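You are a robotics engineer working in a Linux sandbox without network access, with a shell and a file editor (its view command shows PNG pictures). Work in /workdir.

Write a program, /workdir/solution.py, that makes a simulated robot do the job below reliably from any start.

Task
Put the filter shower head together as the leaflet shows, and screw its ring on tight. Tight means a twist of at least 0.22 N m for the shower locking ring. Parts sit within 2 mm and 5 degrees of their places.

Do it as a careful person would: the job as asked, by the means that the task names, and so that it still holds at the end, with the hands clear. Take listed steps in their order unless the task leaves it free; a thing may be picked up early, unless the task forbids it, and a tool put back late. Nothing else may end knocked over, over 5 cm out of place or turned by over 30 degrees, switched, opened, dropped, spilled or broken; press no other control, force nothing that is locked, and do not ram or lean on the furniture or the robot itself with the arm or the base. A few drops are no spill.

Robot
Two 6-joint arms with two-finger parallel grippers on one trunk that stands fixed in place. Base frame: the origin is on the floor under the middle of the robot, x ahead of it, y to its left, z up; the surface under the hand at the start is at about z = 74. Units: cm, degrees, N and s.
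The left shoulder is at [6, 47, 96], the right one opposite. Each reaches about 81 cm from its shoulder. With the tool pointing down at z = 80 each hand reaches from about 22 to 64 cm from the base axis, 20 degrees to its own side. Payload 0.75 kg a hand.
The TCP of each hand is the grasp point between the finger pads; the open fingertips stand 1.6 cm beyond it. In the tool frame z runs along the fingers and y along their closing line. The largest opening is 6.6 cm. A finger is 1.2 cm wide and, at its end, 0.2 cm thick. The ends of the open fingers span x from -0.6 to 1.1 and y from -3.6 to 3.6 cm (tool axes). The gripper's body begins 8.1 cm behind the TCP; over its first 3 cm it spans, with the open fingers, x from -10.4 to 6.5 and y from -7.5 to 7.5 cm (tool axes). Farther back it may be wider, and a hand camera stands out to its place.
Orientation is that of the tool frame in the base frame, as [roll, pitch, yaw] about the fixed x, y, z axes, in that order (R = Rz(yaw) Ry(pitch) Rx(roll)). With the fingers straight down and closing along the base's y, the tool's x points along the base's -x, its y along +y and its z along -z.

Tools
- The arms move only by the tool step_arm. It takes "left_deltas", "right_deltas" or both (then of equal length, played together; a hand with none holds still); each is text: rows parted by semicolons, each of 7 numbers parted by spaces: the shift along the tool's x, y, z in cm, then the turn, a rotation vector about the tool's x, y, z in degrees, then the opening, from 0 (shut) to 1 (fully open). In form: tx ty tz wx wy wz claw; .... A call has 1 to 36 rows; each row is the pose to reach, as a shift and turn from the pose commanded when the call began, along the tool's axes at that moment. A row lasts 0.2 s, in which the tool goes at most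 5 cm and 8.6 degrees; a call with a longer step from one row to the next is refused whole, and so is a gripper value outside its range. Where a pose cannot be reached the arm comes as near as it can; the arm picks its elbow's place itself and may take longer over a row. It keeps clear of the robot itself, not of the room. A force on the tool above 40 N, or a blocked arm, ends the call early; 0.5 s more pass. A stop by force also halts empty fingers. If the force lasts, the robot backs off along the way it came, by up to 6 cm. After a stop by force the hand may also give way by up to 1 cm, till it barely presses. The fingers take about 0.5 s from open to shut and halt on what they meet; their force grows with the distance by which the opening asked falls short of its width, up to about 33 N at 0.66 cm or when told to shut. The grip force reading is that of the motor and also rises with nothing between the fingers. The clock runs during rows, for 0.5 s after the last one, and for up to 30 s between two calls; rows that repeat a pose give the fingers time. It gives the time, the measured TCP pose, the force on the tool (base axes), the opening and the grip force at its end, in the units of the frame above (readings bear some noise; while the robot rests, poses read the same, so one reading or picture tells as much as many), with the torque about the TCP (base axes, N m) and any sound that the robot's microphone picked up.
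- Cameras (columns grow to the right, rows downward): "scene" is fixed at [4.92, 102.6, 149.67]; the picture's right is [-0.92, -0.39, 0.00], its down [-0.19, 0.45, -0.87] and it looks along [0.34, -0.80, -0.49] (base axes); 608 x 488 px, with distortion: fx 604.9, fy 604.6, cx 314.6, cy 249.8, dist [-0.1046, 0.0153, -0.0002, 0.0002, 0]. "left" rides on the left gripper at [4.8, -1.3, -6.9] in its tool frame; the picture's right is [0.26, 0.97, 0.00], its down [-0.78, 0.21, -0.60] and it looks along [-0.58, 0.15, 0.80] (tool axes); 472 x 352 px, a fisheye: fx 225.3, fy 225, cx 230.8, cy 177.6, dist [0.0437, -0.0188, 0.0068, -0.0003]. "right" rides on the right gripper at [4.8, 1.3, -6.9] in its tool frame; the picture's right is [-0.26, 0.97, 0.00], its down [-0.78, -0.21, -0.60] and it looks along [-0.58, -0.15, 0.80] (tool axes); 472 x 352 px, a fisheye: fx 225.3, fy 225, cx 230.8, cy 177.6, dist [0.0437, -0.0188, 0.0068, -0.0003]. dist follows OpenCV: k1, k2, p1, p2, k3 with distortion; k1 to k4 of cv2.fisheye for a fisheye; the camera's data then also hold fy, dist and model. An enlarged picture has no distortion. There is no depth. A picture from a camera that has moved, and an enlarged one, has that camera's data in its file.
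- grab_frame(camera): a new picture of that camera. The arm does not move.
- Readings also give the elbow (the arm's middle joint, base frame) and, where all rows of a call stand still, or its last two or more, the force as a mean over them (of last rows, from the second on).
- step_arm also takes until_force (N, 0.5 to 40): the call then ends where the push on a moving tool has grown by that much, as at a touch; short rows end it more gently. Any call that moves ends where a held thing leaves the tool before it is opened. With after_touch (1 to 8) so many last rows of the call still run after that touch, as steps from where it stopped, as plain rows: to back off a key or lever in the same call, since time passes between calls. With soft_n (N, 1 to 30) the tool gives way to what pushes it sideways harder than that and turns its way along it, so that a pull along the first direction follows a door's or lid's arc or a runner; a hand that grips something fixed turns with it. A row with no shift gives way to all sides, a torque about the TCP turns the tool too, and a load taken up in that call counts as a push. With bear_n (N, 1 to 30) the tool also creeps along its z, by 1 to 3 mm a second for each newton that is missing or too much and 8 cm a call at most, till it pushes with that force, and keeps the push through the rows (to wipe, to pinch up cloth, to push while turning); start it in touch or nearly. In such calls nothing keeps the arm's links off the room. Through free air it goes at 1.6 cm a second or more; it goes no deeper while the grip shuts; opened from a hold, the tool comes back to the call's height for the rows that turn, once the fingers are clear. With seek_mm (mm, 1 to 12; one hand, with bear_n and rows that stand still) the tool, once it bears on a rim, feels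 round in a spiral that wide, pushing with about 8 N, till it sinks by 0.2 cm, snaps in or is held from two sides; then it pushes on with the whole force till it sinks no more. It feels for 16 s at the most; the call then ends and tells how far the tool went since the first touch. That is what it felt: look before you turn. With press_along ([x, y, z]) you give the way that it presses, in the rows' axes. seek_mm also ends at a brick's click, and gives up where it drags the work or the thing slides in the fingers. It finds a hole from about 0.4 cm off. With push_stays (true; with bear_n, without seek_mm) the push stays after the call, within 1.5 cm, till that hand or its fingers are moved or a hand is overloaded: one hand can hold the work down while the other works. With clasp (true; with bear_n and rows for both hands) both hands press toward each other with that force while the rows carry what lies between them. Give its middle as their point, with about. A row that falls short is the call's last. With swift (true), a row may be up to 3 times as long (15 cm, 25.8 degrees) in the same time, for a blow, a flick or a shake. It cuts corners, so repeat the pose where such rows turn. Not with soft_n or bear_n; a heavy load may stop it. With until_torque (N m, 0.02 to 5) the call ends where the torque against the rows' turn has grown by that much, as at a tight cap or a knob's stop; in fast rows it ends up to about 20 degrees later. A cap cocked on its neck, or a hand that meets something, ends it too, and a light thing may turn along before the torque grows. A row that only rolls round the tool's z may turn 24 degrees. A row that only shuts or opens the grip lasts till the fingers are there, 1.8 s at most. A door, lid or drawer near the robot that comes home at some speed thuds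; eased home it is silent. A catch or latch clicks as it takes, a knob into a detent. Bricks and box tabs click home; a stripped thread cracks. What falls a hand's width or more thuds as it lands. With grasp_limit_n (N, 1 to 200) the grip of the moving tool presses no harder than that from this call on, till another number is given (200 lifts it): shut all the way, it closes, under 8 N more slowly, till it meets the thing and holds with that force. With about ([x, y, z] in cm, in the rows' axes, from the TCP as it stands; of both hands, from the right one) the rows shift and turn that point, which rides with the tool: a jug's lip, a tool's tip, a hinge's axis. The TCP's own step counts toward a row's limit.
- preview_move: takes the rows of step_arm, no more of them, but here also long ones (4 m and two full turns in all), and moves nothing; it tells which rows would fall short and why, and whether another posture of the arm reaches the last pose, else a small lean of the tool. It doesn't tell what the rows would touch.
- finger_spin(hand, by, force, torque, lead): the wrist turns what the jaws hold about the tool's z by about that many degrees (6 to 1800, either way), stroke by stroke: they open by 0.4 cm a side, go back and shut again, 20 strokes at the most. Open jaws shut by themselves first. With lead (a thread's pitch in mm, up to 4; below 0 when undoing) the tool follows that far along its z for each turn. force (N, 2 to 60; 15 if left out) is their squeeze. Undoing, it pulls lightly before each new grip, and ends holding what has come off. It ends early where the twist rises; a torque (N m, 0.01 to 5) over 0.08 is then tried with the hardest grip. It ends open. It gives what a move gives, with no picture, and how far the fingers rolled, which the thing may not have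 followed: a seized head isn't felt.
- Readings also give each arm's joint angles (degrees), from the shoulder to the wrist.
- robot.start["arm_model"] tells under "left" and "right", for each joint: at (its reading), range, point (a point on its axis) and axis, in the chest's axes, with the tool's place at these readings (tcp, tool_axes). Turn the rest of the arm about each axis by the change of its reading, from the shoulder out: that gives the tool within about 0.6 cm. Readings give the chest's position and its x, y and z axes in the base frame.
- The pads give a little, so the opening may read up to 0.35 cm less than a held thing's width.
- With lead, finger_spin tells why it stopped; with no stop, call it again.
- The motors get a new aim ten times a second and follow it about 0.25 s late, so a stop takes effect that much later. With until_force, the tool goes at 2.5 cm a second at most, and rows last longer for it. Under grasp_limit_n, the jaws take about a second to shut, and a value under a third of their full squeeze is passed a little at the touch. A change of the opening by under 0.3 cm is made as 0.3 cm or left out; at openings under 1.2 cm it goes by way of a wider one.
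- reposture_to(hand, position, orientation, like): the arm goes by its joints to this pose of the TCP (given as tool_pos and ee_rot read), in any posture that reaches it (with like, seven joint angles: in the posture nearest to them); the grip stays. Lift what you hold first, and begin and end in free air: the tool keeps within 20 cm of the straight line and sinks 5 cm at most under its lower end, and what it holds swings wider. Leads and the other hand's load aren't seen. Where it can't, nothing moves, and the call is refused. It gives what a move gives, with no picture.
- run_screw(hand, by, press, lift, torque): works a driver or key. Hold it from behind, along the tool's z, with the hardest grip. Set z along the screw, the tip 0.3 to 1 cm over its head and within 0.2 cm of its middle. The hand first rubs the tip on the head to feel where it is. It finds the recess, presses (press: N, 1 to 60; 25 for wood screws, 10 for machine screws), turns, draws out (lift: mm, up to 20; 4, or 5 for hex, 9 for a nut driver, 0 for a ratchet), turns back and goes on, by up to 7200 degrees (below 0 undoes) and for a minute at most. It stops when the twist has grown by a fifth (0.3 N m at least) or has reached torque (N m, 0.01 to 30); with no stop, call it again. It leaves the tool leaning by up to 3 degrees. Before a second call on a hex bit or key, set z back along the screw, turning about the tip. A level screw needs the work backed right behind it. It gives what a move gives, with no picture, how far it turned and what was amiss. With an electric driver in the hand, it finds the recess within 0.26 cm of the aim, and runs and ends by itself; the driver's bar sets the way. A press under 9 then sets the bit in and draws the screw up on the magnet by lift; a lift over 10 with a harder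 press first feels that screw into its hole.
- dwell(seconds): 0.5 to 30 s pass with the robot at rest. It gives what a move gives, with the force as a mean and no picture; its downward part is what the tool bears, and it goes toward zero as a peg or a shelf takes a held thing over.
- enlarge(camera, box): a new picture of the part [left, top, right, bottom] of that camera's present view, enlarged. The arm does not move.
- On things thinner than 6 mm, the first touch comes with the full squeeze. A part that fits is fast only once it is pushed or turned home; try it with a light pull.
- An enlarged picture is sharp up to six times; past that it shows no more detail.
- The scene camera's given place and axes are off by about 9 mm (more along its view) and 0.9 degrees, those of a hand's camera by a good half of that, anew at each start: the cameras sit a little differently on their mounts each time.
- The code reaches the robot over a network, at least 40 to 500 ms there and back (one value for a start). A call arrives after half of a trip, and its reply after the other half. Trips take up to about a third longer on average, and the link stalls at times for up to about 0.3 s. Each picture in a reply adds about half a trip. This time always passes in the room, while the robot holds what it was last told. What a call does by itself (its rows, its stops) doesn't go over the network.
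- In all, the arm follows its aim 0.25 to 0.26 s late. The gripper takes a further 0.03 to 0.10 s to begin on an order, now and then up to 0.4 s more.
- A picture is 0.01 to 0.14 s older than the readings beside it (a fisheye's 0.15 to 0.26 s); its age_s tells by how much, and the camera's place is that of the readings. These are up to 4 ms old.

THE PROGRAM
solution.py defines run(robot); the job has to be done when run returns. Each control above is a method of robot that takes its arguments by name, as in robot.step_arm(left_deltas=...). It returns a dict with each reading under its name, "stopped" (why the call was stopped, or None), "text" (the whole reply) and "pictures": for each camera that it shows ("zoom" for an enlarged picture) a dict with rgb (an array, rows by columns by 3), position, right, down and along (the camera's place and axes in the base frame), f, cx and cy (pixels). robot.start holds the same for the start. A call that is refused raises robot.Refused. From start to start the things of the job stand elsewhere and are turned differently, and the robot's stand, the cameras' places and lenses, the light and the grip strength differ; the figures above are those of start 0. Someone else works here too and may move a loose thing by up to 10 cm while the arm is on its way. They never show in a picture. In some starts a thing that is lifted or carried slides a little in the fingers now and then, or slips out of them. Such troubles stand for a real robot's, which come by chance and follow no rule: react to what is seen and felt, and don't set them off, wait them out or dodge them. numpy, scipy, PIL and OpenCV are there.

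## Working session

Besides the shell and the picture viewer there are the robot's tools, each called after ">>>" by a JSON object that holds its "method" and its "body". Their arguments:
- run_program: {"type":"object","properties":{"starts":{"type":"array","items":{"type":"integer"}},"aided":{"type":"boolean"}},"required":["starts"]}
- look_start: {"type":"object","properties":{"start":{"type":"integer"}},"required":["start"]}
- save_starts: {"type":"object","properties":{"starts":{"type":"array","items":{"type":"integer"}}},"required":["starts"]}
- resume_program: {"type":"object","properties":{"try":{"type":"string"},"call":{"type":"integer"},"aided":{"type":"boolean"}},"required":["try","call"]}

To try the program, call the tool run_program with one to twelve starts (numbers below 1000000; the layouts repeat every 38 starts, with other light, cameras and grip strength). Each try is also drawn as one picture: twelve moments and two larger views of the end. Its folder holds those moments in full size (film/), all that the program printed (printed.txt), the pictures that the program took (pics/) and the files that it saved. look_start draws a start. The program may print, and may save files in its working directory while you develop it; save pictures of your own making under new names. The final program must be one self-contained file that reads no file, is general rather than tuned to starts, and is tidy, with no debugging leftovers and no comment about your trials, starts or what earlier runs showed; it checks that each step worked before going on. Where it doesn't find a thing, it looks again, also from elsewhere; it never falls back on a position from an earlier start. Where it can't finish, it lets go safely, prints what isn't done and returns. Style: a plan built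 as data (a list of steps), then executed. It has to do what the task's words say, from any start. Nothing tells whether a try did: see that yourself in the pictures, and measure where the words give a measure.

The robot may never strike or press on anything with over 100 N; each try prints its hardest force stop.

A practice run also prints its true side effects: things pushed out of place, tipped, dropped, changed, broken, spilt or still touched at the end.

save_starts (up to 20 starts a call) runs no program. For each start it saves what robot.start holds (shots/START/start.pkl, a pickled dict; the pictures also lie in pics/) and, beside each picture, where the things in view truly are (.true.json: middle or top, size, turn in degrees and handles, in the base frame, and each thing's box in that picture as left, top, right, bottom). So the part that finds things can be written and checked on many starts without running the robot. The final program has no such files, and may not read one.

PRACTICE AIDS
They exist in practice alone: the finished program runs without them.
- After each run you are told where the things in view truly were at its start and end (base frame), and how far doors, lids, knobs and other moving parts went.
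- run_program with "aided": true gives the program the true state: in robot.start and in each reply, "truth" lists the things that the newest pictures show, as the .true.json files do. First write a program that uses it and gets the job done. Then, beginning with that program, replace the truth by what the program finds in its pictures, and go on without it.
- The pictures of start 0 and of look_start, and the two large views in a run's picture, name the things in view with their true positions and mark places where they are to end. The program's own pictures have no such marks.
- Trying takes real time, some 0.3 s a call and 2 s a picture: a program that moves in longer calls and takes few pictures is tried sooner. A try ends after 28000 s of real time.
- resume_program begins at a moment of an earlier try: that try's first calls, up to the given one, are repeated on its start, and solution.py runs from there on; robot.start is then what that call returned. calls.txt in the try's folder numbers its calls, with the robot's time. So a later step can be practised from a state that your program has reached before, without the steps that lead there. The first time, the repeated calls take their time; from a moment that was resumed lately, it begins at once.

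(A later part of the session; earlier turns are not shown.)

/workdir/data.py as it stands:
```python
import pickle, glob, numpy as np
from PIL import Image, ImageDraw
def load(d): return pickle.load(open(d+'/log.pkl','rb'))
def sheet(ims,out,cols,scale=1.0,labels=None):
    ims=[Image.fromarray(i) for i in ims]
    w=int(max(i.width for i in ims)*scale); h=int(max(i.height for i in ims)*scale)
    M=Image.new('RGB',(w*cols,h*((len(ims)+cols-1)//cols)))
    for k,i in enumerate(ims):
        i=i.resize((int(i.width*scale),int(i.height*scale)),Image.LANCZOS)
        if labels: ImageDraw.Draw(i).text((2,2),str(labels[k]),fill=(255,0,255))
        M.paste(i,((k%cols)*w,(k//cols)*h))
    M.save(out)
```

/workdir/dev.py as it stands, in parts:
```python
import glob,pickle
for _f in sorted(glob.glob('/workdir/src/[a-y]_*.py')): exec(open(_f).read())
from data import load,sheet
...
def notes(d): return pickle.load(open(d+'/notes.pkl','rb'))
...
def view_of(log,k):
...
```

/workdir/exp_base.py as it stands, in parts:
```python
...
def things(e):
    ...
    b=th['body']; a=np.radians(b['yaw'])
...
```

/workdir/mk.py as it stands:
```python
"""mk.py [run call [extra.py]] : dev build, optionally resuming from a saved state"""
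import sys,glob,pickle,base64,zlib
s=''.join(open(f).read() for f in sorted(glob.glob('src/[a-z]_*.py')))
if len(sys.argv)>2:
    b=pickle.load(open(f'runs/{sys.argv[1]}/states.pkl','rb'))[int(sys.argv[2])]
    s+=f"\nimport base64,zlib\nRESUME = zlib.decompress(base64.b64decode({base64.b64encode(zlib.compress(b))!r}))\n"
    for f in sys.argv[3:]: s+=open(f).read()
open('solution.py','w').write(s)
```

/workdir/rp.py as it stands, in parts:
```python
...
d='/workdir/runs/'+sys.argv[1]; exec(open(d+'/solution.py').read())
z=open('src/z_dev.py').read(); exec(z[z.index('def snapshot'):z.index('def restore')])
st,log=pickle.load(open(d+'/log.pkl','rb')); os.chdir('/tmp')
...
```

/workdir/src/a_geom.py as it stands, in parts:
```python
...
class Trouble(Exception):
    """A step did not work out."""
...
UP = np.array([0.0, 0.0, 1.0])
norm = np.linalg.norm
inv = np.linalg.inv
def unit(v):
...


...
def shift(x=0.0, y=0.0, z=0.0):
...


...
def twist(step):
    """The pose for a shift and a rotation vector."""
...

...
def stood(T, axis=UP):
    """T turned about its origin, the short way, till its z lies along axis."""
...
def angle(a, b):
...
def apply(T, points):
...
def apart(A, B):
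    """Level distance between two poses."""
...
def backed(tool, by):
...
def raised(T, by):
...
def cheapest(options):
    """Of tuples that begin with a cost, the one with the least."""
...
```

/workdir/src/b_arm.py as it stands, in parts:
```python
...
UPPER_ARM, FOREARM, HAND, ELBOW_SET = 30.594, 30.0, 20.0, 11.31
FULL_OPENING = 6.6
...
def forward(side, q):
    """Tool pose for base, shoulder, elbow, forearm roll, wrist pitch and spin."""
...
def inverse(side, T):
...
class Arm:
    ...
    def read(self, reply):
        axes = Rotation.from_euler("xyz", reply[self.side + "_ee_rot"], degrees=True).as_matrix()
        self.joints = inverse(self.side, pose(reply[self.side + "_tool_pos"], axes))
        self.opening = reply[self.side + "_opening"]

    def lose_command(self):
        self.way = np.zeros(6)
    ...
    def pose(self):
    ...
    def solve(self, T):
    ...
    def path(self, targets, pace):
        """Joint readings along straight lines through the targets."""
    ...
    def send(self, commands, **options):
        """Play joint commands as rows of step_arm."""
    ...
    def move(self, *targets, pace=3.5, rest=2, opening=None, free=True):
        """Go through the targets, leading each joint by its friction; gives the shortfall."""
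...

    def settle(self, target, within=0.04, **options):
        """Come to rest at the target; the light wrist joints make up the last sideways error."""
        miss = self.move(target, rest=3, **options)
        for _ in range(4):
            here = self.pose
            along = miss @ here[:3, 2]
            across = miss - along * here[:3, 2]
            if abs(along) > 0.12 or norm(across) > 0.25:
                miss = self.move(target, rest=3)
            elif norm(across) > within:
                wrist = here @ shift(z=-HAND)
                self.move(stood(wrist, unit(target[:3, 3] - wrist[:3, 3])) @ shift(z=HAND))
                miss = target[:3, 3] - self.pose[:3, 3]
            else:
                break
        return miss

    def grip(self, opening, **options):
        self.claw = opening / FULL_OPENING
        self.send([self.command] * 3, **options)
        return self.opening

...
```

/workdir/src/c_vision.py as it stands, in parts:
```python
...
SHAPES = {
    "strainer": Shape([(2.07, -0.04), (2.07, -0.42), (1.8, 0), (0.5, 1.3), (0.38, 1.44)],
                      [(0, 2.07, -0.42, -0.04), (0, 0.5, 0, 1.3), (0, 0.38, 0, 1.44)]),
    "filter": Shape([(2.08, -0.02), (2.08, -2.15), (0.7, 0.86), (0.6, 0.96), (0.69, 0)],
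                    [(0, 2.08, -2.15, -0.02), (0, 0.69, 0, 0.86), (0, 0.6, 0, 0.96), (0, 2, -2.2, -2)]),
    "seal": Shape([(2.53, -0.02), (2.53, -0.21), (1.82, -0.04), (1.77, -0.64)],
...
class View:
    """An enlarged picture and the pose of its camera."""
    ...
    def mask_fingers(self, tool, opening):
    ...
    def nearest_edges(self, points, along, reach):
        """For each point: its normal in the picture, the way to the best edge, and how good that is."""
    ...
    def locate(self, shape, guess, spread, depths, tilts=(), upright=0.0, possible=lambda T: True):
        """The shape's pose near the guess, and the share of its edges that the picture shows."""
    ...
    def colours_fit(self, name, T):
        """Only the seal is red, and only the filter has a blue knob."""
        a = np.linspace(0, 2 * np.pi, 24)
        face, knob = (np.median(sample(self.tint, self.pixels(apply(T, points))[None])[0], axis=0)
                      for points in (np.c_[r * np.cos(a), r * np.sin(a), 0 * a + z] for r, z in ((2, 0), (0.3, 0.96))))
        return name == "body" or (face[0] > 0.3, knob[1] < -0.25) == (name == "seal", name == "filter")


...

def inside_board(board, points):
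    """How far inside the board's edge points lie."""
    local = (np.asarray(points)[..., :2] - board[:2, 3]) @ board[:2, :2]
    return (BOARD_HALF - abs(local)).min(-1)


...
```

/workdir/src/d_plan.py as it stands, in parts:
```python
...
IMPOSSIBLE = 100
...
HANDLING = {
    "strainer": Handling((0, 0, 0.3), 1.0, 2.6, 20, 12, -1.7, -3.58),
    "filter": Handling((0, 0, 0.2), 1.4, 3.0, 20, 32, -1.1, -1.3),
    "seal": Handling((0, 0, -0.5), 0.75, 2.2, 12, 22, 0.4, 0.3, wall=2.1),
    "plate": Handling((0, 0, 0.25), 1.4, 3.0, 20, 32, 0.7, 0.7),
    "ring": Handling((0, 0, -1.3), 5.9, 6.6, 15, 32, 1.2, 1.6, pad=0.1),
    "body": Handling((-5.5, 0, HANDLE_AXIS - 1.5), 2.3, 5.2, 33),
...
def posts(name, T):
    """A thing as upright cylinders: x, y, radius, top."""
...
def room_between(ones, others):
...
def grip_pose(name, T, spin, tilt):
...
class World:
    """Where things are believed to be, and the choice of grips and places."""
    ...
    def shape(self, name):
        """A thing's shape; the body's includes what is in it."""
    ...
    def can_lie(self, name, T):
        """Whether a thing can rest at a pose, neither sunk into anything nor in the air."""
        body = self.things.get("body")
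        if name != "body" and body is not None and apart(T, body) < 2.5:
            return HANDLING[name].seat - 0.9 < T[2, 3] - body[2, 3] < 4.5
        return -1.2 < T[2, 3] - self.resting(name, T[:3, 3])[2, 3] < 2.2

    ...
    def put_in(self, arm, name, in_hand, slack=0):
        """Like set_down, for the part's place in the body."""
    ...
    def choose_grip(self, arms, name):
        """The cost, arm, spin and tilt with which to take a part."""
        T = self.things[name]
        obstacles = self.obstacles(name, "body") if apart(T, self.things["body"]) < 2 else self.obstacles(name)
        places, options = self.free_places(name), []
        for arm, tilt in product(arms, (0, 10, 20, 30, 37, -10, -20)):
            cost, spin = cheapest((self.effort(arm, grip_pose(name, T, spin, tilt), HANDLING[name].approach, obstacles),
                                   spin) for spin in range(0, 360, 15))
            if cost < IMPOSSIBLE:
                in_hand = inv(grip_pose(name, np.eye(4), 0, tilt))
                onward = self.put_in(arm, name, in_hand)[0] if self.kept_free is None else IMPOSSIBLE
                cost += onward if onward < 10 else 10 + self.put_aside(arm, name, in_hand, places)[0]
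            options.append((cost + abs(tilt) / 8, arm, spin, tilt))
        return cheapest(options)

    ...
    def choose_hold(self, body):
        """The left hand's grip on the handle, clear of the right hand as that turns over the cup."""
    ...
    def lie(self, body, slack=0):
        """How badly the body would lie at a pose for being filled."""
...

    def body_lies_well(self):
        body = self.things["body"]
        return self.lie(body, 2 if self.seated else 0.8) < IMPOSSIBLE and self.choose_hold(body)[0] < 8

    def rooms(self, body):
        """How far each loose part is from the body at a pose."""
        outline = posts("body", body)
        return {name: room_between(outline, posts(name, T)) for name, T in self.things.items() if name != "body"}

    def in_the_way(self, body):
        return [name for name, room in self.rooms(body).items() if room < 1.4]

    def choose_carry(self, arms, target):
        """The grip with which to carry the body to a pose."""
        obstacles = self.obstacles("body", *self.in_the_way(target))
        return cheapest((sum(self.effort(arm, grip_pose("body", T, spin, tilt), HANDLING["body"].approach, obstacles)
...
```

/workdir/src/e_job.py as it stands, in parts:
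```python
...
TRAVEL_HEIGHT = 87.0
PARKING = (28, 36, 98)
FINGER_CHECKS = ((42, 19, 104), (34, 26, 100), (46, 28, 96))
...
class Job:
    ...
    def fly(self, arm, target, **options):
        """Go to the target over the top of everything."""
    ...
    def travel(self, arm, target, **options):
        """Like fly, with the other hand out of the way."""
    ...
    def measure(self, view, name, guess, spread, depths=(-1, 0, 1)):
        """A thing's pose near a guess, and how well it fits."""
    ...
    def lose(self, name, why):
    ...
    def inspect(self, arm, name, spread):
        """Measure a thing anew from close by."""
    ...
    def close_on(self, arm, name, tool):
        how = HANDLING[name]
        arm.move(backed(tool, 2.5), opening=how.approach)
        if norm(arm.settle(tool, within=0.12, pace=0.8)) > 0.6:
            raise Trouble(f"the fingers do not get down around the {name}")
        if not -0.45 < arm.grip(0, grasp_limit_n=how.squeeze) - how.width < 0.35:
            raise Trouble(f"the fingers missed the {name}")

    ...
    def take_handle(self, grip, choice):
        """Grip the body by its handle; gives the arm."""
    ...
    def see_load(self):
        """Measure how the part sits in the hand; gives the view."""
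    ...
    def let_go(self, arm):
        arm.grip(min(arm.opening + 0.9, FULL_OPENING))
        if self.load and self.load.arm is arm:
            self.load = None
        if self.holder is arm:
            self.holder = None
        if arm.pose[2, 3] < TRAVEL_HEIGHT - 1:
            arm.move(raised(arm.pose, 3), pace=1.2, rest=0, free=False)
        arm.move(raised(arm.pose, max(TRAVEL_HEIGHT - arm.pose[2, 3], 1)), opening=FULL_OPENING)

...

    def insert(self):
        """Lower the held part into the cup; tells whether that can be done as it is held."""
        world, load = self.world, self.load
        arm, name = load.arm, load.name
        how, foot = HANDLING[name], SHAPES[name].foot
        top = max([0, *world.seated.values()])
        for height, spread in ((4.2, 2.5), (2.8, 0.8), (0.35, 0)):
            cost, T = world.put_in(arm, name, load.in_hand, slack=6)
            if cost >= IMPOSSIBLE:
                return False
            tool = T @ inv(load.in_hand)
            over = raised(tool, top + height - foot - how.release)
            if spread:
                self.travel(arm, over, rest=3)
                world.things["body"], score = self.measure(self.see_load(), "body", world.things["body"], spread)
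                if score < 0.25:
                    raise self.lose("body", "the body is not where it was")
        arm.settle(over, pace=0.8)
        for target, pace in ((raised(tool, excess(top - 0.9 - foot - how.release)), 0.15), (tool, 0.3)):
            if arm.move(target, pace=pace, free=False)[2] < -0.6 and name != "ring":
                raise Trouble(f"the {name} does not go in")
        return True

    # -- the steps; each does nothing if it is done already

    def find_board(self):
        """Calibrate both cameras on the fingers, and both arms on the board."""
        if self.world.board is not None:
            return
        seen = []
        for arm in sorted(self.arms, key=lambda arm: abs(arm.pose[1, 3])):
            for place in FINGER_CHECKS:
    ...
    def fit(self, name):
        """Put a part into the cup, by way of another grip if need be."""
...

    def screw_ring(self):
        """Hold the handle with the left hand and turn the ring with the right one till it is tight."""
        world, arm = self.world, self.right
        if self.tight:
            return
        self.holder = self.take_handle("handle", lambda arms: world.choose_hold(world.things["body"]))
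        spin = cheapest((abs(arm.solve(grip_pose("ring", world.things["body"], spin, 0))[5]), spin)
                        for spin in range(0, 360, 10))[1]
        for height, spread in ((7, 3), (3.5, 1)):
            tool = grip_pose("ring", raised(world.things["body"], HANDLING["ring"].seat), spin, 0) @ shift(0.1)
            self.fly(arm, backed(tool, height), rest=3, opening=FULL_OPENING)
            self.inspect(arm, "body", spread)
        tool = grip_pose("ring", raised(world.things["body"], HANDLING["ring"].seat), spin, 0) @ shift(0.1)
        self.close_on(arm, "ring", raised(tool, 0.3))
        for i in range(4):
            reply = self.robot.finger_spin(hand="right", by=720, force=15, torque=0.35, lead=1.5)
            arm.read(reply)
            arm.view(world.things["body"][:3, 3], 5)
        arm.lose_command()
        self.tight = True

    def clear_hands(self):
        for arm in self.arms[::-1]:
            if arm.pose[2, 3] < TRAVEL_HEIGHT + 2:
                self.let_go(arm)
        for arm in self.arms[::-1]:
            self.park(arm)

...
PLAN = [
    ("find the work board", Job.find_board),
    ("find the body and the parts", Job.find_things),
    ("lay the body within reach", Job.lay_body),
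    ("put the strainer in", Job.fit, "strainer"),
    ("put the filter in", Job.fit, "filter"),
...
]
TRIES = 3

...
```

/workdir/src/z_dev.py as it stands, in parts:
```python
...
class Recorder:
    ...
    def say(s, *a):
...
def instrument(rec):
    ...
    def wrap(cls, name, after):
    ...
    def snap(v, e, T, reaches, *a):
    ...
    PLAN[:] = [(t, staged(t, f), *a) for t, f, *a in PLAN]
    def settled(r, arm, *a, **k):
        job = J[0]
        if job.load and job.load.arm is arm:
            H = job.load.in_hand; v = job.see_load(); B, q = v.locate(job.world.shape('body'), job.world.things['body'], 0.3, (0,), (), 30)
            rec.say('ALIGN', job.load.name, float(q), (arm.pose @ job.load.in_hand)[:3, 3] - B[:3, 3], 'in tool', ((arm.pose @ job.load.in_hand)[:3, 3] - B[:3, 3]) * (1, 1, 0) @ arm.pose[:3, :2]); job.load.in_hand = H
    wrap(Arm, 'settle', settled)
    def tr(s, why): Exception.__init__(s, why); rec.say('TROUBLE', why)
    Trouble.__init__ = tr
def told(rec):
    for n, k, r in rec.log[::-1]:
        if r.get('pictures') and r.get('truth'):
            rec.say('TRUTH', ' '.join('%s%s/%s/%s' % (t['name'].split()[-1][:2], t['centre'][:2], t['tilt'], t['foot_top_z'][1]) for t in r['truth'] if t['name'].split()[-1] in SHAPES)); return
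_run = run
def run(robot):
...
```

```bash
cd /workdir; python3 - <<'E'
import re
def sub(f,a,b):
    s=open(f).read(); assert s.count(a)==1,(f,a,s.count(a)); open(f,'w').write(s.replace(a,b))
def between(f,a,b,new):
    s=open(f).read(); i=s.index(a); j=s.index(b,i); open(f,'w').write(s[:i]+new+s[j:])
B,C,D,E,Z=['src/'+x for x in ('b_arm.py','c_vision.py','d_plan.py','e_job.py','z_dev.py')]
between(B,'    def settle(','    def grip(','''    def settle(self, target, within, **options):
        """Come to rest at the target; the light wrist joints make up the last sideways error."""
        miss = self.move(target, rest=3, **options)
        for _ in range(5):
            wrist = backed(self.pose, HAND)
            rise = -miss @ wrist[:3, 2] / wrist[2, 2]
            if abs(rise) > 0.25 or norm(miss[:2]) > 0.45:
                self.move(target, rest=3)
            elif norm(miss[:2]) > within:
                self.move(stood(wrist, unit(target[:3, 3] + rise * UP - wrist[:3, 3])) @ shift(z=HAND))
            else:
                break
            miss = target[:3, 3] - self.pose[:3, 3]
        return miss

    def roll(self, degrees, rows, **options):
        """Turn the wrist alone; gives why it was stopped, if it was."""
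        commands = [self.command + (0, 0, 0, 0, 0, a) for a in np.linspace(0, degrees, rows + 1)[1:]]
        return self.send(commands + commands[-1:], **options)

''')
sub(B,'''        self.opening = reply[self.side + "_opening"]
''','''        self.opening = reply[self.side + "_opening"]
        self.torque = np.array(reply[self.side + "_torque"])
''')
sub(C,'''        return name == "body" or (face[0] > 0.3, knob[1] < -0.25) == (name == "seal", name == "filter")''',
'''        red, blue = face[0] > 0.3, knob[1] < -0.25
        return red if name == "seal" else not red and blue == (name == "filter")''')
sub(D,'''12, 22, 0.4, 0.3, wall=2.1)''','''12, 22, 0.15, 0.3, wall=2.1)''')
sub(D,'''20, 32, 0.7, 0.7)''','''20, 32, 0.55, 0.72)''')
sub(D,'''15, 32, 1.2, 1.6, pad=0.1)''','''22, 32, 1.3, 1.55, pad=0.15)''')
between(D,'    def body_lies_well','    def in_the_way','''    def body_lies_well(self):
        """Whether the body may stay where it is; one that is being filled is judged more mildly."""
        body = self.things["body"]
        slack, cost = (2, 16) if self.seated else (0.8, 8)
        return self.lie(body, slack) < IMPOSSIBLE and self.choose_hold(body)[0] < cost

    def in_cup(self, T):
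        return "body" in self.things and apart(T, self.things["body"]) < 2.5

    def rooms(self, body):
        """How far each loose part is from the body at a pose."""
        outline = posts("body", body)
        return {name: room_between(outline, posts(name, T)) for name, T in self.things.items() if not self.in_cup(T)}

''')
sub(D,'''        body = self.things.get("body")
        if name != "body" and body is not None and apart(T, body) < 2.5:
            return HANDLING[name].seat - 0.9 < T[2, 3] - body[2, 3] < 4.5''','''        if name != "body" and self.in_cup(T):
            return HANDLING[name].seat - 0.9 < T[2, 3] - self.things["body"][2, 3] < 4.5''')
sub(D,'''if apart(T, self.things["body"]) < 2 else''','''if self.in_cup(T) else''')
sub(E,'''        arm.grip(min(arm.opening + 0.9, FULL_OPENING))''','''        arm.grip(min(arm.opening + 1.5, FULL_OPENING))''')
sub(E,'arm.settle(tool, within=0.12, pace=0.8)','arm.settle(tool, 0.12, pace=0.8)')
between(E,'    def insert(','    # -- the steps','''    def sight_cup(self, spread):
        """Measure the load and the cup in one picture; gives the load's pose over the rim."""
        world = self.world
        cup, score = self.measure(self.see_load(), "body", world.things["body"], spread)
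        if score < 0.25:
            raise self.lose("body", "the body is not where it was")
        world.things["body"] = cup
        return inv(cup) @ self.load.arm.pose @ self.load.in_hand

    def insert(self):
        """Lower the held part into the cup; tells whether that can be done as it is held."""
        world, load = self.world, self.load
        arm, name = load.arm, load.name
        how, foot = HANDLING[name], SHAPES[name].foot
        top = max([0, *world.seated.values()])
        for height, spread in ((4.2, 2.5), (2.8, 0.8), (0.4, 0)):
            cost, T = world.put_in(arm, name, load.in_hand, slack=6)
            if cost >= IMPOSSIBLE:
                return False
            tool = T @ inv(load.in_hand)
            over = raised(tool, top + height - foot - how.release)
            if spread:
                self.travel(arm, over, rest=3)
                self.sight_cup(spread)
        arm.settle(over, 0.06, pace=0.8)
        if how.seat < 0:
            if any(arm.move(target, pace=pace, free=False)[2] < -0.6
                   for target, pace in ((raised(over, -1.2), 0.15), (tool, 0.3))):
                raise Trouble(f"the {name} does not go in")
        else:
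            arm.move(tool, pace=0.15, free=False)
            T = self.sight_cup(0.8)
            if T[2, 3] > how.seat + 0.3 or angle(T[:3, 2], UP) > 4:
                raise Trouble(f"the {name} catches on an edge")
        return True

    def grip_ring(self):
        """Close the right hand on the ring with its wrist wound back; gives the ring's height over the rim."""
        world, arm = self.world, self.right
        for height, spread in ((7, 3), (3.5, 1)):
            ring = raised(world.things["body"], world.seated["ring"])
            _, tool = cheapest((abs(arm.solve(tool)[5] + STROKE / 2), tool)
                               for tool in (grip_pose("ring", ring, spin, 0) for spin in range(0, 360, 5)))
            self.fly(arm, backed(tool, height), rest=3, opening=FULL_OPENING)
            self.inspect(arm, "body", spread)
        self.measure_ring(arm)
        ring = raised(world.things["body"], world.seated["ring"])
        self.close_on(arm, "ring", pose(ring[:3, 3] + tool[:3, :3] @ grip_offset, tool[:3, :3]))

''')
E
python3 - <<'E'
# how well can the ring's height be measured from the stack fit?
import sys; sys.path.insert(0,'/workdir')
import os; os.chdir('/workdir')
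from dev import *
d='runs/016_start5'; st,log=load(d); w=World(None,None); w.seated={k:HANDLING[k].seat for k in ('strainer','filter','seal','plate','ring')}
looks={i:k for i,kind,k in notes(d) if kind=='look'}
for i,kind,k in notes(d):
    if kind=='fit' and k['pic']>=32:
        v=view_of(log,k); T=k['T']; tr=[t['foot_top_z'][1]-79.8 for t in log[k['pic']][2]['truth'] if 'ring' in t['name']]
        R=raised(T,1.55) if k['name']=='stack' else T
        out=[]
        for h in np.arange(0.7,1.8,0.1):
            w.seated['ring']=h; sh=w.shape('body')
            out.append(v.snap(lambda T:v.outline(sh,T),raised(stood(R),-h),(4,3,2,2,2),np.repeat([5,.002],3),30)[1])
        print(k['pic'],tr,np.array(out),0.7+0.1*np.argmax(out))
E
```

```text
32 [1.5] [0.42 0.54 0.55 0.55 0.54 0.52 0.51 0.54 0.61 0.63 0.61] 1.6
34 [1.5] [0.33 0.48 0.49 0.49 0.51 0.51 0.51 0.51 0.54 0.55 0.54] 1.6
56 [1.4000000000000057] [0.39 0.53 0.52 0.52 0.5  0.51 0.54 0.54 0.56 0.53 0.53] 1.5
77 [1.2000000000000028] [0.34 0.5  0.52 0.51 0.52 0.5  0.5  0.48 0.49 0.5  0.5 ] 1.1
99 [1.0] [0.36 0.48 0.48 0.5  0.51 0.5  0.49 0.48 0.45 0.45 0.46] 1.1
```

```bash
cd /workdir; cat > t21.py <<'E'
from dev import *
d='runs/016_start5'; st,log=load(d)
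looks={i:k for i,kind,k in notes(d) if kind=='look'}
def gap(v,R):
    v.cover=[(SHAPES['ring'],R)]
    ds=np.arange(0,1.2,0.04)
    sc=np.array([v.nearest_edges(*v.outline(SHAPES['plate'],raised(R,-x)),2)[2].mean() for x in ds])
    return ds[sc.argmax()],sc
for i,kind,k in notes(d):
    if kind=='fit' and k['pic']>=32:
        v=view_of(log,k); T=k['T']; tr=[t['foot_top_z'][1]-79.8-.72 for t in log[k['pic']][2]['truth'] if 'ring' in t['name']]
        R=raised(T,1.55) if k['name']=='stack' else T
        R,q=v.locate(SHAPES['ring'],R,1,(-1,0,1),(),30)
        print(k['pic'],np.array(tr),*gap(v,stood(R)))
k0=[k for i,kind,k in notes(d) if kind=='fit' and k['pic']==99][0]; mount=inv(k0['tool'])@k0['camera']; err=looks[99]['error']
for i in (42,51,63,72,85,94,103,108,110):
    r=log[i][2]; p=log[i-1][2]; A=pose(p['right_tool_pos'],Rotation.from_euler('xyz',p['right_ee_rot'],degrees=True).as_matrix())
    tool=forward('right',inverse('right',A)+err); v=View(r['pictures']['zoom'],tool@mount).mask_fingers(tool,5.8)
    R,q=v.locate(SHAPES['ring'],pose(apply(tool,(0.1,0,0.3))),1,(-1,0,1),(),30)
    print(i,np.array([t['foot_top_z'][1]-79.8-.72 for t in r['truth'] if 'ring' in t['name']]),round(q,2),(inv(tool)@R)[:3,3],*gap(v,stood(R)))
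E
python3 t21.py | cut -c1-220
```

```text
32 [0.78] 0.88 [0.11 0.18 0.17 0.17 0.18 0.18 0.2  0.19 0.19 0.19 0.18 0.18 0.18 0.16 0.18 0.2  0.24 0.27 0.33 0.38 0.45 0.5  0.51 0.49 0.47 0.47 0.42 0.37 0.31 0.26]
34 [0.78] 0.92 [0.08 0.13 0.12 0.11 0.11 0.1  0.1  0.09 0.09 0.1  0.11 0.11 0.11 0.12 0.13 0.14 0.16 0.17 0.2  0.23 0.25 0.32 0.4  0.4  0.33 0.26 0.21 0.17 0.15 0.14]
56 [0.68] 0.92 [0.07 0.11 0.1  0.08 0.08 0.1  0.12 0.13 0.13 0.12 0.1  0.09 0.08 0.09 0.11 0.14 0.18 0.23 0.23 0.23 0.23 0.25 0.27 0.27 0.24 0.2  0.16 0.14 0.11 0.11]
77 [0.48] 0.48 [0.06 0.09 0.08 0.07 0.07 0.06 0.06 0.08 0.11 0.15 0.19 0.22 0.24 0.24 0.22 0.2  0.18 0.16 0.13 0.11 0.1  0.11 0.15 0.2  0.19 0.14 0.11 0.1  0.11 0.1 ]
99 [0.28] 0.44 [0.06 0.09 0.09 0.08 0.07 0.09 0.12 0.15 0.18 0.2  0.21 0.22 0.22 0.2  0.18 0.13 0.11 0.09 0.08 0.07 0.07 0.08 0.11 0.16 0.18 0.17 0.15 0.15 0.16 0.17]
42 [0.88] 0.63 [ 0.   -0.02  0.07] 1.0 [0.11 0.19 0.16 0.12 0.12 0.1  0.1  0.09 0.08 0.07 0.08 0.08 0.11 0.15 0.16 0.14 0.13 0.16 0.2  0.18 0.17 0.19 0.22 0.27 0.42 0.56 0.42 0.25 0.17 0.15]
51 [0.68] 0.63 [-0.02  0.01 -0.05] 0.8 [0.05 0.07 0.08 0.1  0.09 0.08 0.08 0.06 0.08 0.1  0.11 0.13 0.13 0.1  0.11 0.13 0.16 0.2  0.22 0.3  0.38 0.34 0.25 0.18 0.14 0.11 0.1  0.1  0.1  0.09]
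63 [0.68] 0.62 [-0.01 -0.01  0.33] 0.76 [0.06 0.08 0.09 0.08 0.09 0.12 0.12 0.14 0.15 0.14 0.14 0.16 0.17 0.17 0.2  0.23 0.25 0.29 0.37 0.38 0.26 0.18 0.16 0.13 0.11 0.11 0.11 0.09 0.08 0.09]
72 [0.48] 0.57 [-0.03 -0.02  0.19] 0.64 [0.05 0.08 0.09 0.09 0.11 0.16 0.18 0.18 0.16 0.15 0.15 0.16 0.17 0.2  0.25 0.33 0.39 0.35 0.28 0.22 0.18 0.17 0.14 0.13 0.13 0.13 0.14 0.14 0.14 0.14]
85 [0.48] 0.66 [-0.2  -0.03  0.5 ] 0.56 [0.05 0.08 0.1  0.13 0.14 0.14 0.14 0.13 0.16 0.16 0.16 0.19 0.25 0.31 0.32 0.26 0.19 0.2  0.25 0.21 0.16 0.13 0.12 0.09 0.09 0.09 0.11 0.13 0.16 0.17]
94 [0.28] 0.63 [-0.34  0.    0.24] 0.48 [0.04 0.1  0.11 0.15 0.16 0.12 0.11 0.12 0.15 0.17 0.24 0.31 0.31 0.28 0.23 0.13 0.14 0.19 0.2  0.16 0.14 0.16 0.17 0.15 0.15 0.14 0.12 0.1  0.11 0.11]
103 [0.28] 0.65 [-0.04 -0.01  0.25] 0.4 [0.07 0.15 0.15 0.12 0.1  0.1  0.11 0.13 0.17 0.24 0.32 0.28 0.21 0.15 0.13 0.1  0.1  0.14 0.2  0.17 0.12 0.15 0.15 0.17 0.18 0.15 0.14 0.15 0.13 0.12]
108 [0.18] 0.61 [-0.06 -0.    0.07] 0.4 [0.09 0.13 0.12 0.12 0.1  0.09 0.1  0.14 0.21 0.27 0.3  0.25 0.17 0.14 0.11 0.12 0.11 0.13 0.22 0.19 0.15 0.14 0.14 0.13 0.12 0.11 0.12 0.14 0.15 0.14]
110 [0.18] 0.58 [-0.15  0.01 -0.02] 0.4 [0.05 0.11 0.12 0.11 0.1  0.1  0.1  0.14 0.17 0.27 0.41 0.38 0.27 0.19 0.15 0.12 0.18 0.25 0.21 0.17 0.2  0.2  0.16 0.15 0.13 0.14 0.14 0.13 0.14 0.16]
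```

```bash
cd /workdir; python3 - <<'E'
from dev import *
import glob
for d in sorted(glob.glob('runs/01[1-5]_*')):
    try: st,log=load(d)
    except Exception: continue
    L=[r for n,k,r in log if n=='step_arm']; t=[];g=[]
    for a,b in zip(L,L[1:]):
        R=Rotation.from_euler('xyz',b['right_ee_rot'],degrees=True).as_matrix()
        dq=b['right_joint angles'][6]-a['right_joint angles'][6]
        if abs(dq)>3: t.append(-np.sign(dq)*(np.array(b['right_torque'])@R[:,2]))
    if t: print(d,len(t),np.percentile(t,[5,50,95,100]),max(r['left_grip_force'] for r in L),max(r['right_grip_force'] for r in L))
E
```

```text
runs/011_start0 2 [0.02 0.04 0.06 0.06] 0.1 0.1
runs/011_start13 2 [0.02 0.03 0.04 0.04] 0.2 0.1
runs/011_start14 2 [0.   0.02 0.03 0.03] 0.1 0.1
runs/011_start17 2 [0.01 0.03 0.04 0.04] 0.2 0.1
runs/011_start18 2 [0.02 0.02 0.02 0.02] 0.1 0.1
runs/011_start3 2 [-0.01  0.01  0.03  0.03] 0.1 0.1
runs/011_start4 2 [0.03 0.05 0.06 0.06] 0.2 0.1
runs/011_start8 2 [0.01 0.01 0.02 0.02] 0.1 0.1
runs/012_start116 10 [-0.03 -0.    0.07  0.08] 20.7 20.6
runs/012_start2 14 [-0.03  0.01  0.1   0.11] 19.8 23.2
runs/012_start40 15 [-0.08 -0.    0.05  0.06] 18.7 20.2
runs/012_start78 5 [-0.02  0.03  0.09  0.09] 18.6 19.8
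runs/013_start0 1 [0. 0. 0. 0.] 0.1 0.1
runs/013_start18 2 [0.01 0.02 0.03 0.03] 0.1 0.1
runs/013_start2 2 [-0.04  0.01  0.06  0.06] 0.1 0.1
runs/013_start5 9 [0.01 0.05 0.06 0.06] 0.2 0.1
runs/014_start0 12 [-0.02  0.    0.04  0.05] 33.2 13.3
runs/014_start18 46 [-0.05  0.    0.06  0.08] 33.5 27.8
runs/014_start2 42 [-0.05 -0.    0.09  0.12] 33.1 25.9
runs/014_start5 5 [-0.06  0.01  0.11  0.13] 28.4 22.1
runs/015_start0 36 [-0.05  0.01  0.07  0.08] 33.4 22.0
runs/015_start18 31 [-0.03  0.02  0.07  0.09] 33.2 22.6
runs/015_start2 26 [-0.05  0.03  0.08  0.11] 19.7 21.8
runs/015_start5 22 [-0.04  0.01  0.06  0.07] 28.3 24.7
```

```bash
cd /workdir; cat > ed.py <<'E'
def sub(f,a,b):
    s=open(f).read(); assert s.count(a)==1,(f,a,s.count(a)); open(f,'w').write(s.replace(a,b))
def between(f,a,b,new):
    s=open(f).read(); i=s.index(a); j=s.index(b,i); open(f,'w').write(s[:i]+new+s[j:])
A,B,C,D,E,Z=['/workdir/src/'+x for x in ('a_geom.py','b_arm.py','c_vision.py','d_plan.py','e_job.py','z_dev.py')]
E
python3 - <<'E'
from ed import *
between(E,'    def grip_ring(','    # -- the steps','''    def see_ring(self, guess, spread):
        """Measure the ring on the cup with the right camera; gives its pose and its height over the plate."""
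        view = self.right.view(guess[:3, 3], 3.4 + spread)
        ring, score = view.locate(SHAPES["ring"], stood(guess), spread, (-1, 0, 1), (), 30)
        if score < 0.35:
            raise self.lose("body", "the ring does not show on the body")
        return stood(ring), ring_gap(view, stood(ring))

    def grip_ring(self, ring):
        """Close the right hand on the ring, with its wrist wound back; gives the ring's pose."""
        arm = self.right
        _, spin = cheapest((abs(arm.solve(grip_pose("ring", ring, spin, 0))[5] + STROKE / 2), spin)
                           for spin in range(0, 360, 5))
        self.fly(arm, backed(grip_pose("ring", ring, spin, 0), 4), rest=3, opening=FULL_OPENING)
        ring = pose(self.see_ring(ring, 2)[0][:3, 3], ring[:3, :3])
        self.close_on(arm, "ring", grip_pose("ring", ring, spin, 0))
        return ring

    def tighten(self):
        """Wind the wrist up degree by degree; tells whether the ring comes to bear the twist."""
        arm = self.right
        arm.grip(0, grasp_limit_n=33)
        for _ in range(15):
            arm.roll(1, 2)
            if arm.torque[2] > TIGHT_TWIST + TWIST_MARGIN:
                return True
        return False

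''')
between(E,'    def screw_ring(','    def clear_hands','''    def screw_ring(self):
        """Hold the handle with the left hand and turn the ring with the right one till it is tight."""
        world, arm = self.world, self.right
        if self.tight:
            return
        self.holder = self.take_handle("handle", lambda arms: world.choose_hold(world.things["body"]))
        ring = raised(world.things["body"], world.seated["ring"])
        for _ in range(8):
            ring = self.grip_ring(ring)
            arm.move(raised(arm.pose, -0.4), free=False)
            if arm.roll(STROKE, 35, until_torque=0.3) or arm.torque[2] > 0.4:
                if self.see_ring(ring, 1)[1] > 0.65:
                    arm.roll(-60, 8)
                elif self.tighten():
                    self.tight = True
                    return
            self.let_go(arm)
        raise Trouble("the ring does not come tight")

''')
sub(E,'PARKING = (28','STROKE = 285.0\nTIGHT_TWIST, TWIST_MARGIN = 0.22, 0.28\nPARKING = (28')
sub(E,'TRIES = 3','TRIES = 5')
sub(C,'def inside_board(','''def ring_gap(view, ring):
    """How far the ring's top seems to stand over the spray plate."""
    view.cover = [(SHAPES["ring"], ring)]
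    return max(np.arange(0.2, 1.2, 0.04),
               key=lambda gap: view.nearest_edges(*view.outline(SHAPES["plate"], raised(ring, -gap)), 2)[2].mean())


def inside_board(''')
between(Z,'    def settled(','    def tr(s','''    wrap(Job, 'sight_cup', lambda r, job, spread: rec.say('ALIGN', job.load.name, r[:3, 3], float(angle(r[:3, 2], UP)), told(rec, job.load.name)))
    wrap(Job, 'see_ring', lambda r, job, *a: rec.say('RING', r[0][:3, 3], float(r[1]), 'in hand', (inv(job.right.pose) @ r[0])[:3, 3], told(rec, 'ring')))
    wrap(Arm, 'roll', lambda r, arm, d, *a, **k: rec.say('ROLL', d, r, arm.joints[5].round(1), arm.torque, arm.opening, rec.log[-1][2]['right_contact_force']))
    def gripped(r, arm, o, **k):
        job = J[0]
        if o > 0 and job.load and job.load.arm is arm and job.world.in_cup(arm.pose @ job.load.in_hand) and 'truth' in rec.start:
            arm.view(job.world.things['body'][:3, 3], 5); rec.say('OPENED', told(rec, job.load.name))
    wrap(Arm, 'grip', gripped)
''')
between(Z,'def told(','_run = run','''def told(rec, only=None):
    for n, k, r in rec.log[::-1]:
        if r.get('pictures') and r.get('truth'):
            s = ' '.join('%s%s/%s/%s/%s' % (t['name'].split()[-1][:2], t['centre'][:2], t['tilt'], t['foot_top_z'][1], int(t['yaw'])) for t in r['truth'] if t['name'].split()[-1] in ((only, 'body') if only else SHAPES))
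            return s if only else rec.say('TRUTH', s)
''')
E
cat > xs4.py <<'E'
def again(job, name):
    w = job.world
    for _ in range(2):
        if done.count(name) >= 2: return
        job.fit(name)
        done.append(name)
        w.things[name] = raised(w.things['body'], w.seated.pop(name))
done = []
for n in ('seal', 'plate', 'ring'):
    i = [p[2:] for p in PLAN].index((n,)); PLAN.insert(i, ('again ' + n, again, n))
TRIES = 7
E
python3 mk.py; cat xs4.py >> solution.py; python3 -c "import solution"
```

```text
(no output)
```

>>> {"method": "run_program", "body": {"starts": [2,18,3,7], "aided": true}}

```text
start 2: the program ran to its end; ended at 665 s after 421 calls; force stops 0; side effects: none; picture: runs/019_start2/film.png
truly, at the start (base frame, cm): hand shower body middle [35.4, 5.7, 77.5], turned -89.0 degrees; mesh strainer middle [49.9, -2.5, 76.1], turned -82.0 degrees; bead filter middle [51.0, 7.8, 76.8], turned -169.0 degrees; shower seal middle [32.1, -20.7, 75.6], turned 95.0 degrees; spray plate middle [31.7, -29.0, 75.2], turned 19.0 degrees; shower locking ring middle [34.8, -12.3, 76.2], turned -89.0 degrees; green work board middle [41.2, -4.7, 74.6], turned -89.0 degrees; shower head leaflet middle [68.6, 1.8, 87.3], turned -90.0 degrees
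truly, at the end (base frame, cm): hand shower body middle [35.5, 1.6, 77.5], turned -121.0 degrees; mesh strainer middle [31.6, -4.8, 76.7], turned -102.0 degrees; bead filter middle [31.6, -4.8, 77.9], turned 140.0 degrees; shower seal middle [31.6, -4.9, 79.7], turned 69.0 degrees; spray plate middle [31.6, -4.8, 80.6], turned 30.0 degrees; shower locking ring middle [31.6, -4.9, 79.7], turned -79.0 degrees; boat funnel middle [39.5, 58.5, 76.2], turned -90.0 degrees; boat funnel middle [39.5, 64.0, 76.2], turned -90.0 degrees; funnel crown middle [31.5, 66.1, 74.6], turned -90.0 degrees; green work board middle [41.2, -4.7, 74.6], turned -89.0 degrees; upper deck middle [48.5, 65.0, 75.0], turned -90.0 degrees; funnel crown middle [31.5, 72.3, 74.6], turned -90.0 degrees; wheelhouse middle [39.5, 71.5, 75.2], turned -80.0 degrees
Could not again seal: the seal is not seated
Could not again plate: the plate catches on an edge
Could not put the spray plate on: the plate catches on an edge

start 18: the program ran to its end; ended at 616 s after 438 calls; force stops 0; side effects: shower plate is still touched; picture: runs/019_start18/film.png
truly, at the start (base frame, cm): hand shower body middle [38.5, 1.4, 77.5], turned 16.0 degrees; mesh strainer middle [31.1, -21.4, 76.1], turned 96.0 degrees; bead filter middle [49.2, -10.7, 76.8], turned 122.0 degrees; shower seal middle [52.6, -19.2, 75.6], turned 143.0 degrees; spray plate middle [38.3, -28.2, 74.9], turned -117.0 degrees; shower locking ring middle [35.0, -10.2, 76.2], turned -90.0 degrees; green work board middle [41.4, -2.7, 74.6], turned -90.0 degrees; shower head leaflet middle [70.4, -1.3, 87.3], turned -95.0 degrees
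truly, at the end (base frame, cm): hand shower body middle [31.5, 8.0, 77.5], turned -78.0 degrees; mesh strainer middle [33.1, 0.6, 76.8], turned 116.0 degrees; bead filter middle [33.1, 0.6, 77.9], turned 143.0 degrees; shower seal middle [33.1, 0.6, 79.7], turned 128.0 degrees; spray plate middle [33.1, 0.5, 80.9], turned -75.0 degrees; shower locking ring middle [35.0, -10.2, 76.2], turned -90.0 degrees; green work board middle [41.4, -2.7, 74.6], turned -90.0 degrees; boat funnel middle [39.5, 58.5, 76.2], turned -90.0 degrees; shower head leaflet middle [70.4, -1.3, 87.3], turned -95.0 degrees; boat funnel middle [39.5, 64.0, 76.2], turned -90.0 degrees; funnel crown middle [31.5, 66.1, 74.6], turned -90.0 degrees; upper deck middle [48.5, 65.0, 75.0], turned -90.0 degrees; funnel crown middle [31.5, 72.3, 74.6], turned -90.0 degrees; wheelhouse middle [39.5, 71.5, 75.2], turned -80.0 degrees
Could not put the strainer in: the strainer does not go in
Could not put the filter in: the filter does not go in
Could not again seal: the seal is not seated
Could not again seal: the seal is not seated
Could not again seal: the seal is not seated
Could not again seal: the seal is not seated
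Could not again plate: the plate catches on an edge
Could not again plate: the plate catches on an edge
Could not again plate: the plate catches on an edge
Could not again plate: the plate catches on an edge
Could not again plate: the plate catches on an edge
Could not again plate: the plate catches on an edge
Could not again plate: the plate catches on an edge

start 3: the program ran to its end; ended at 831 s after 738 calls; force stops 0; side effects: none; picture: runs/019_start3/film.png
truly, at the start (base frame, cm): hand shower body middle [49.9, 7.2, 77.5], turned -66.0 degrees; mesh strainer middle [38.1, 2.2, 76.1], turned -134.0 degrees; bead filter middle [61.0, 4.9, 76.8], turned -172.0 degrees; shower seal middle [48.1, -14.0, 75.6], turned -4.0 degrees; spray plate middle [41.1, -17.7, 76.1], turned 176.0 degrees; shower locking ring middle [45.3, -7.1, 76.2], turned -91.0 degrees; green work board middle [51.9, 0.2, 74.6], turned -91.0 degrees
truly, at the end (base frame, cm): hand shower body middle [40.7, 0.1, 77.5], turned -81.0 degrees; mesh strainer middle [41.8, -7.4, 76.7], turned -123.0 degrees; bead filter middle [41.8, -7.4, 77.9], turned 176.0 degrees; shower seal middle [41.8, -7.4, 79.9], turned -38.0 degrees; spray plate middle [41.1, -17.7, 76.1], turned 176.0 degrees; shower locking ring middle [54.0, -19.0, 76.2], turned -106.0 degrees; green work board middle [51.9, 0.2, 74.6], turned -91.0 degrees
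Could not put the filter in: the filter is not where it was
Could not again seal: the seal is not seated
Could not again seal: the seal catches on an edge
Could not again seal: the seal catches on an edge
Could not again seal: the seal is not seated
Could not again seal: the seal catches on an edge
Could not again seal: the seal is not seated
Could not put the seal in: the seal is not seated
Could not put the seal in: the seal is not seated
Could not put the seal in: the seal is not seated
Could not lay the body within reach: the body is not where it was
Could not find the body and the parts: not found: body
Could not find the body and the parts: not found: body
Could not find the body and the parts: not found: body
Could not find the body and the parts: not found: body
Could not find the body and the parts: not found: body
Could not find the body and the parts: not found: body
Could not find the body and the parts: not found: body

start 7: the program ran to its end; ended at 427 s after 523 calls; force stops 0; side effects: none; picture: runs/019_start7/film.png
truly, at the start (base frame, cm): hand shower body middle [43.9, 17.6, 77.5], turned -66.0 degrees; mesh strainer middle [30.8, -8.0, 75.8], turned 113.0 degrees; bead filter middle [56.0, 12.0, 76.8], turned 157.0 degrees; shower seal middle [44.2, -10.1, 75.6], turned -147.0 degrees; spray plate middle [52.5, -11.3, 76.1], turned 99.0 degrees; shower locking ring middle [39.4, 3.3, 76.2], turned -91.0 degrees; green work board middle [46.0, 10.7, 74.6], turned -91.0 degrees
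truly, at the end (base frame, cm): hand shower body middle [36.3, 5.3, 77.5], turned -81.0 degrees; mesh strainer middle [37.5, -2.2, 76.7], turned 71.0 degrees; bead filter middle [37.5, -2.2, 77.9], turned 128.0 degrees; shower seal middle [37.3, -2.3, 80.0], turned -138.0 degrees; spray plate middle [52.5, -11.3, 76.1], turned 99.0 degrees; shower locking ring middle [46.7, -0.9, 76.2], turned -106.0 degrees; green work board middle [46.0, 10.7, 74.6], turned -91.0 degrees
Could not put the strainer in: the strainer is not where it was
Could not again seal: the seal is not seated
Could not lay the body within reach: the body is not where it was
Could not find the body and the parts: not found: body
Could not find the body and the parts: not found: body
Could not find the body and the parts: not found: body
Could not find the body and the parts: not found: body
Could not find the body and the parts: not found: body
Could not find the body and the parts: not found: body
Could not find the body and the parts: not found: body
```

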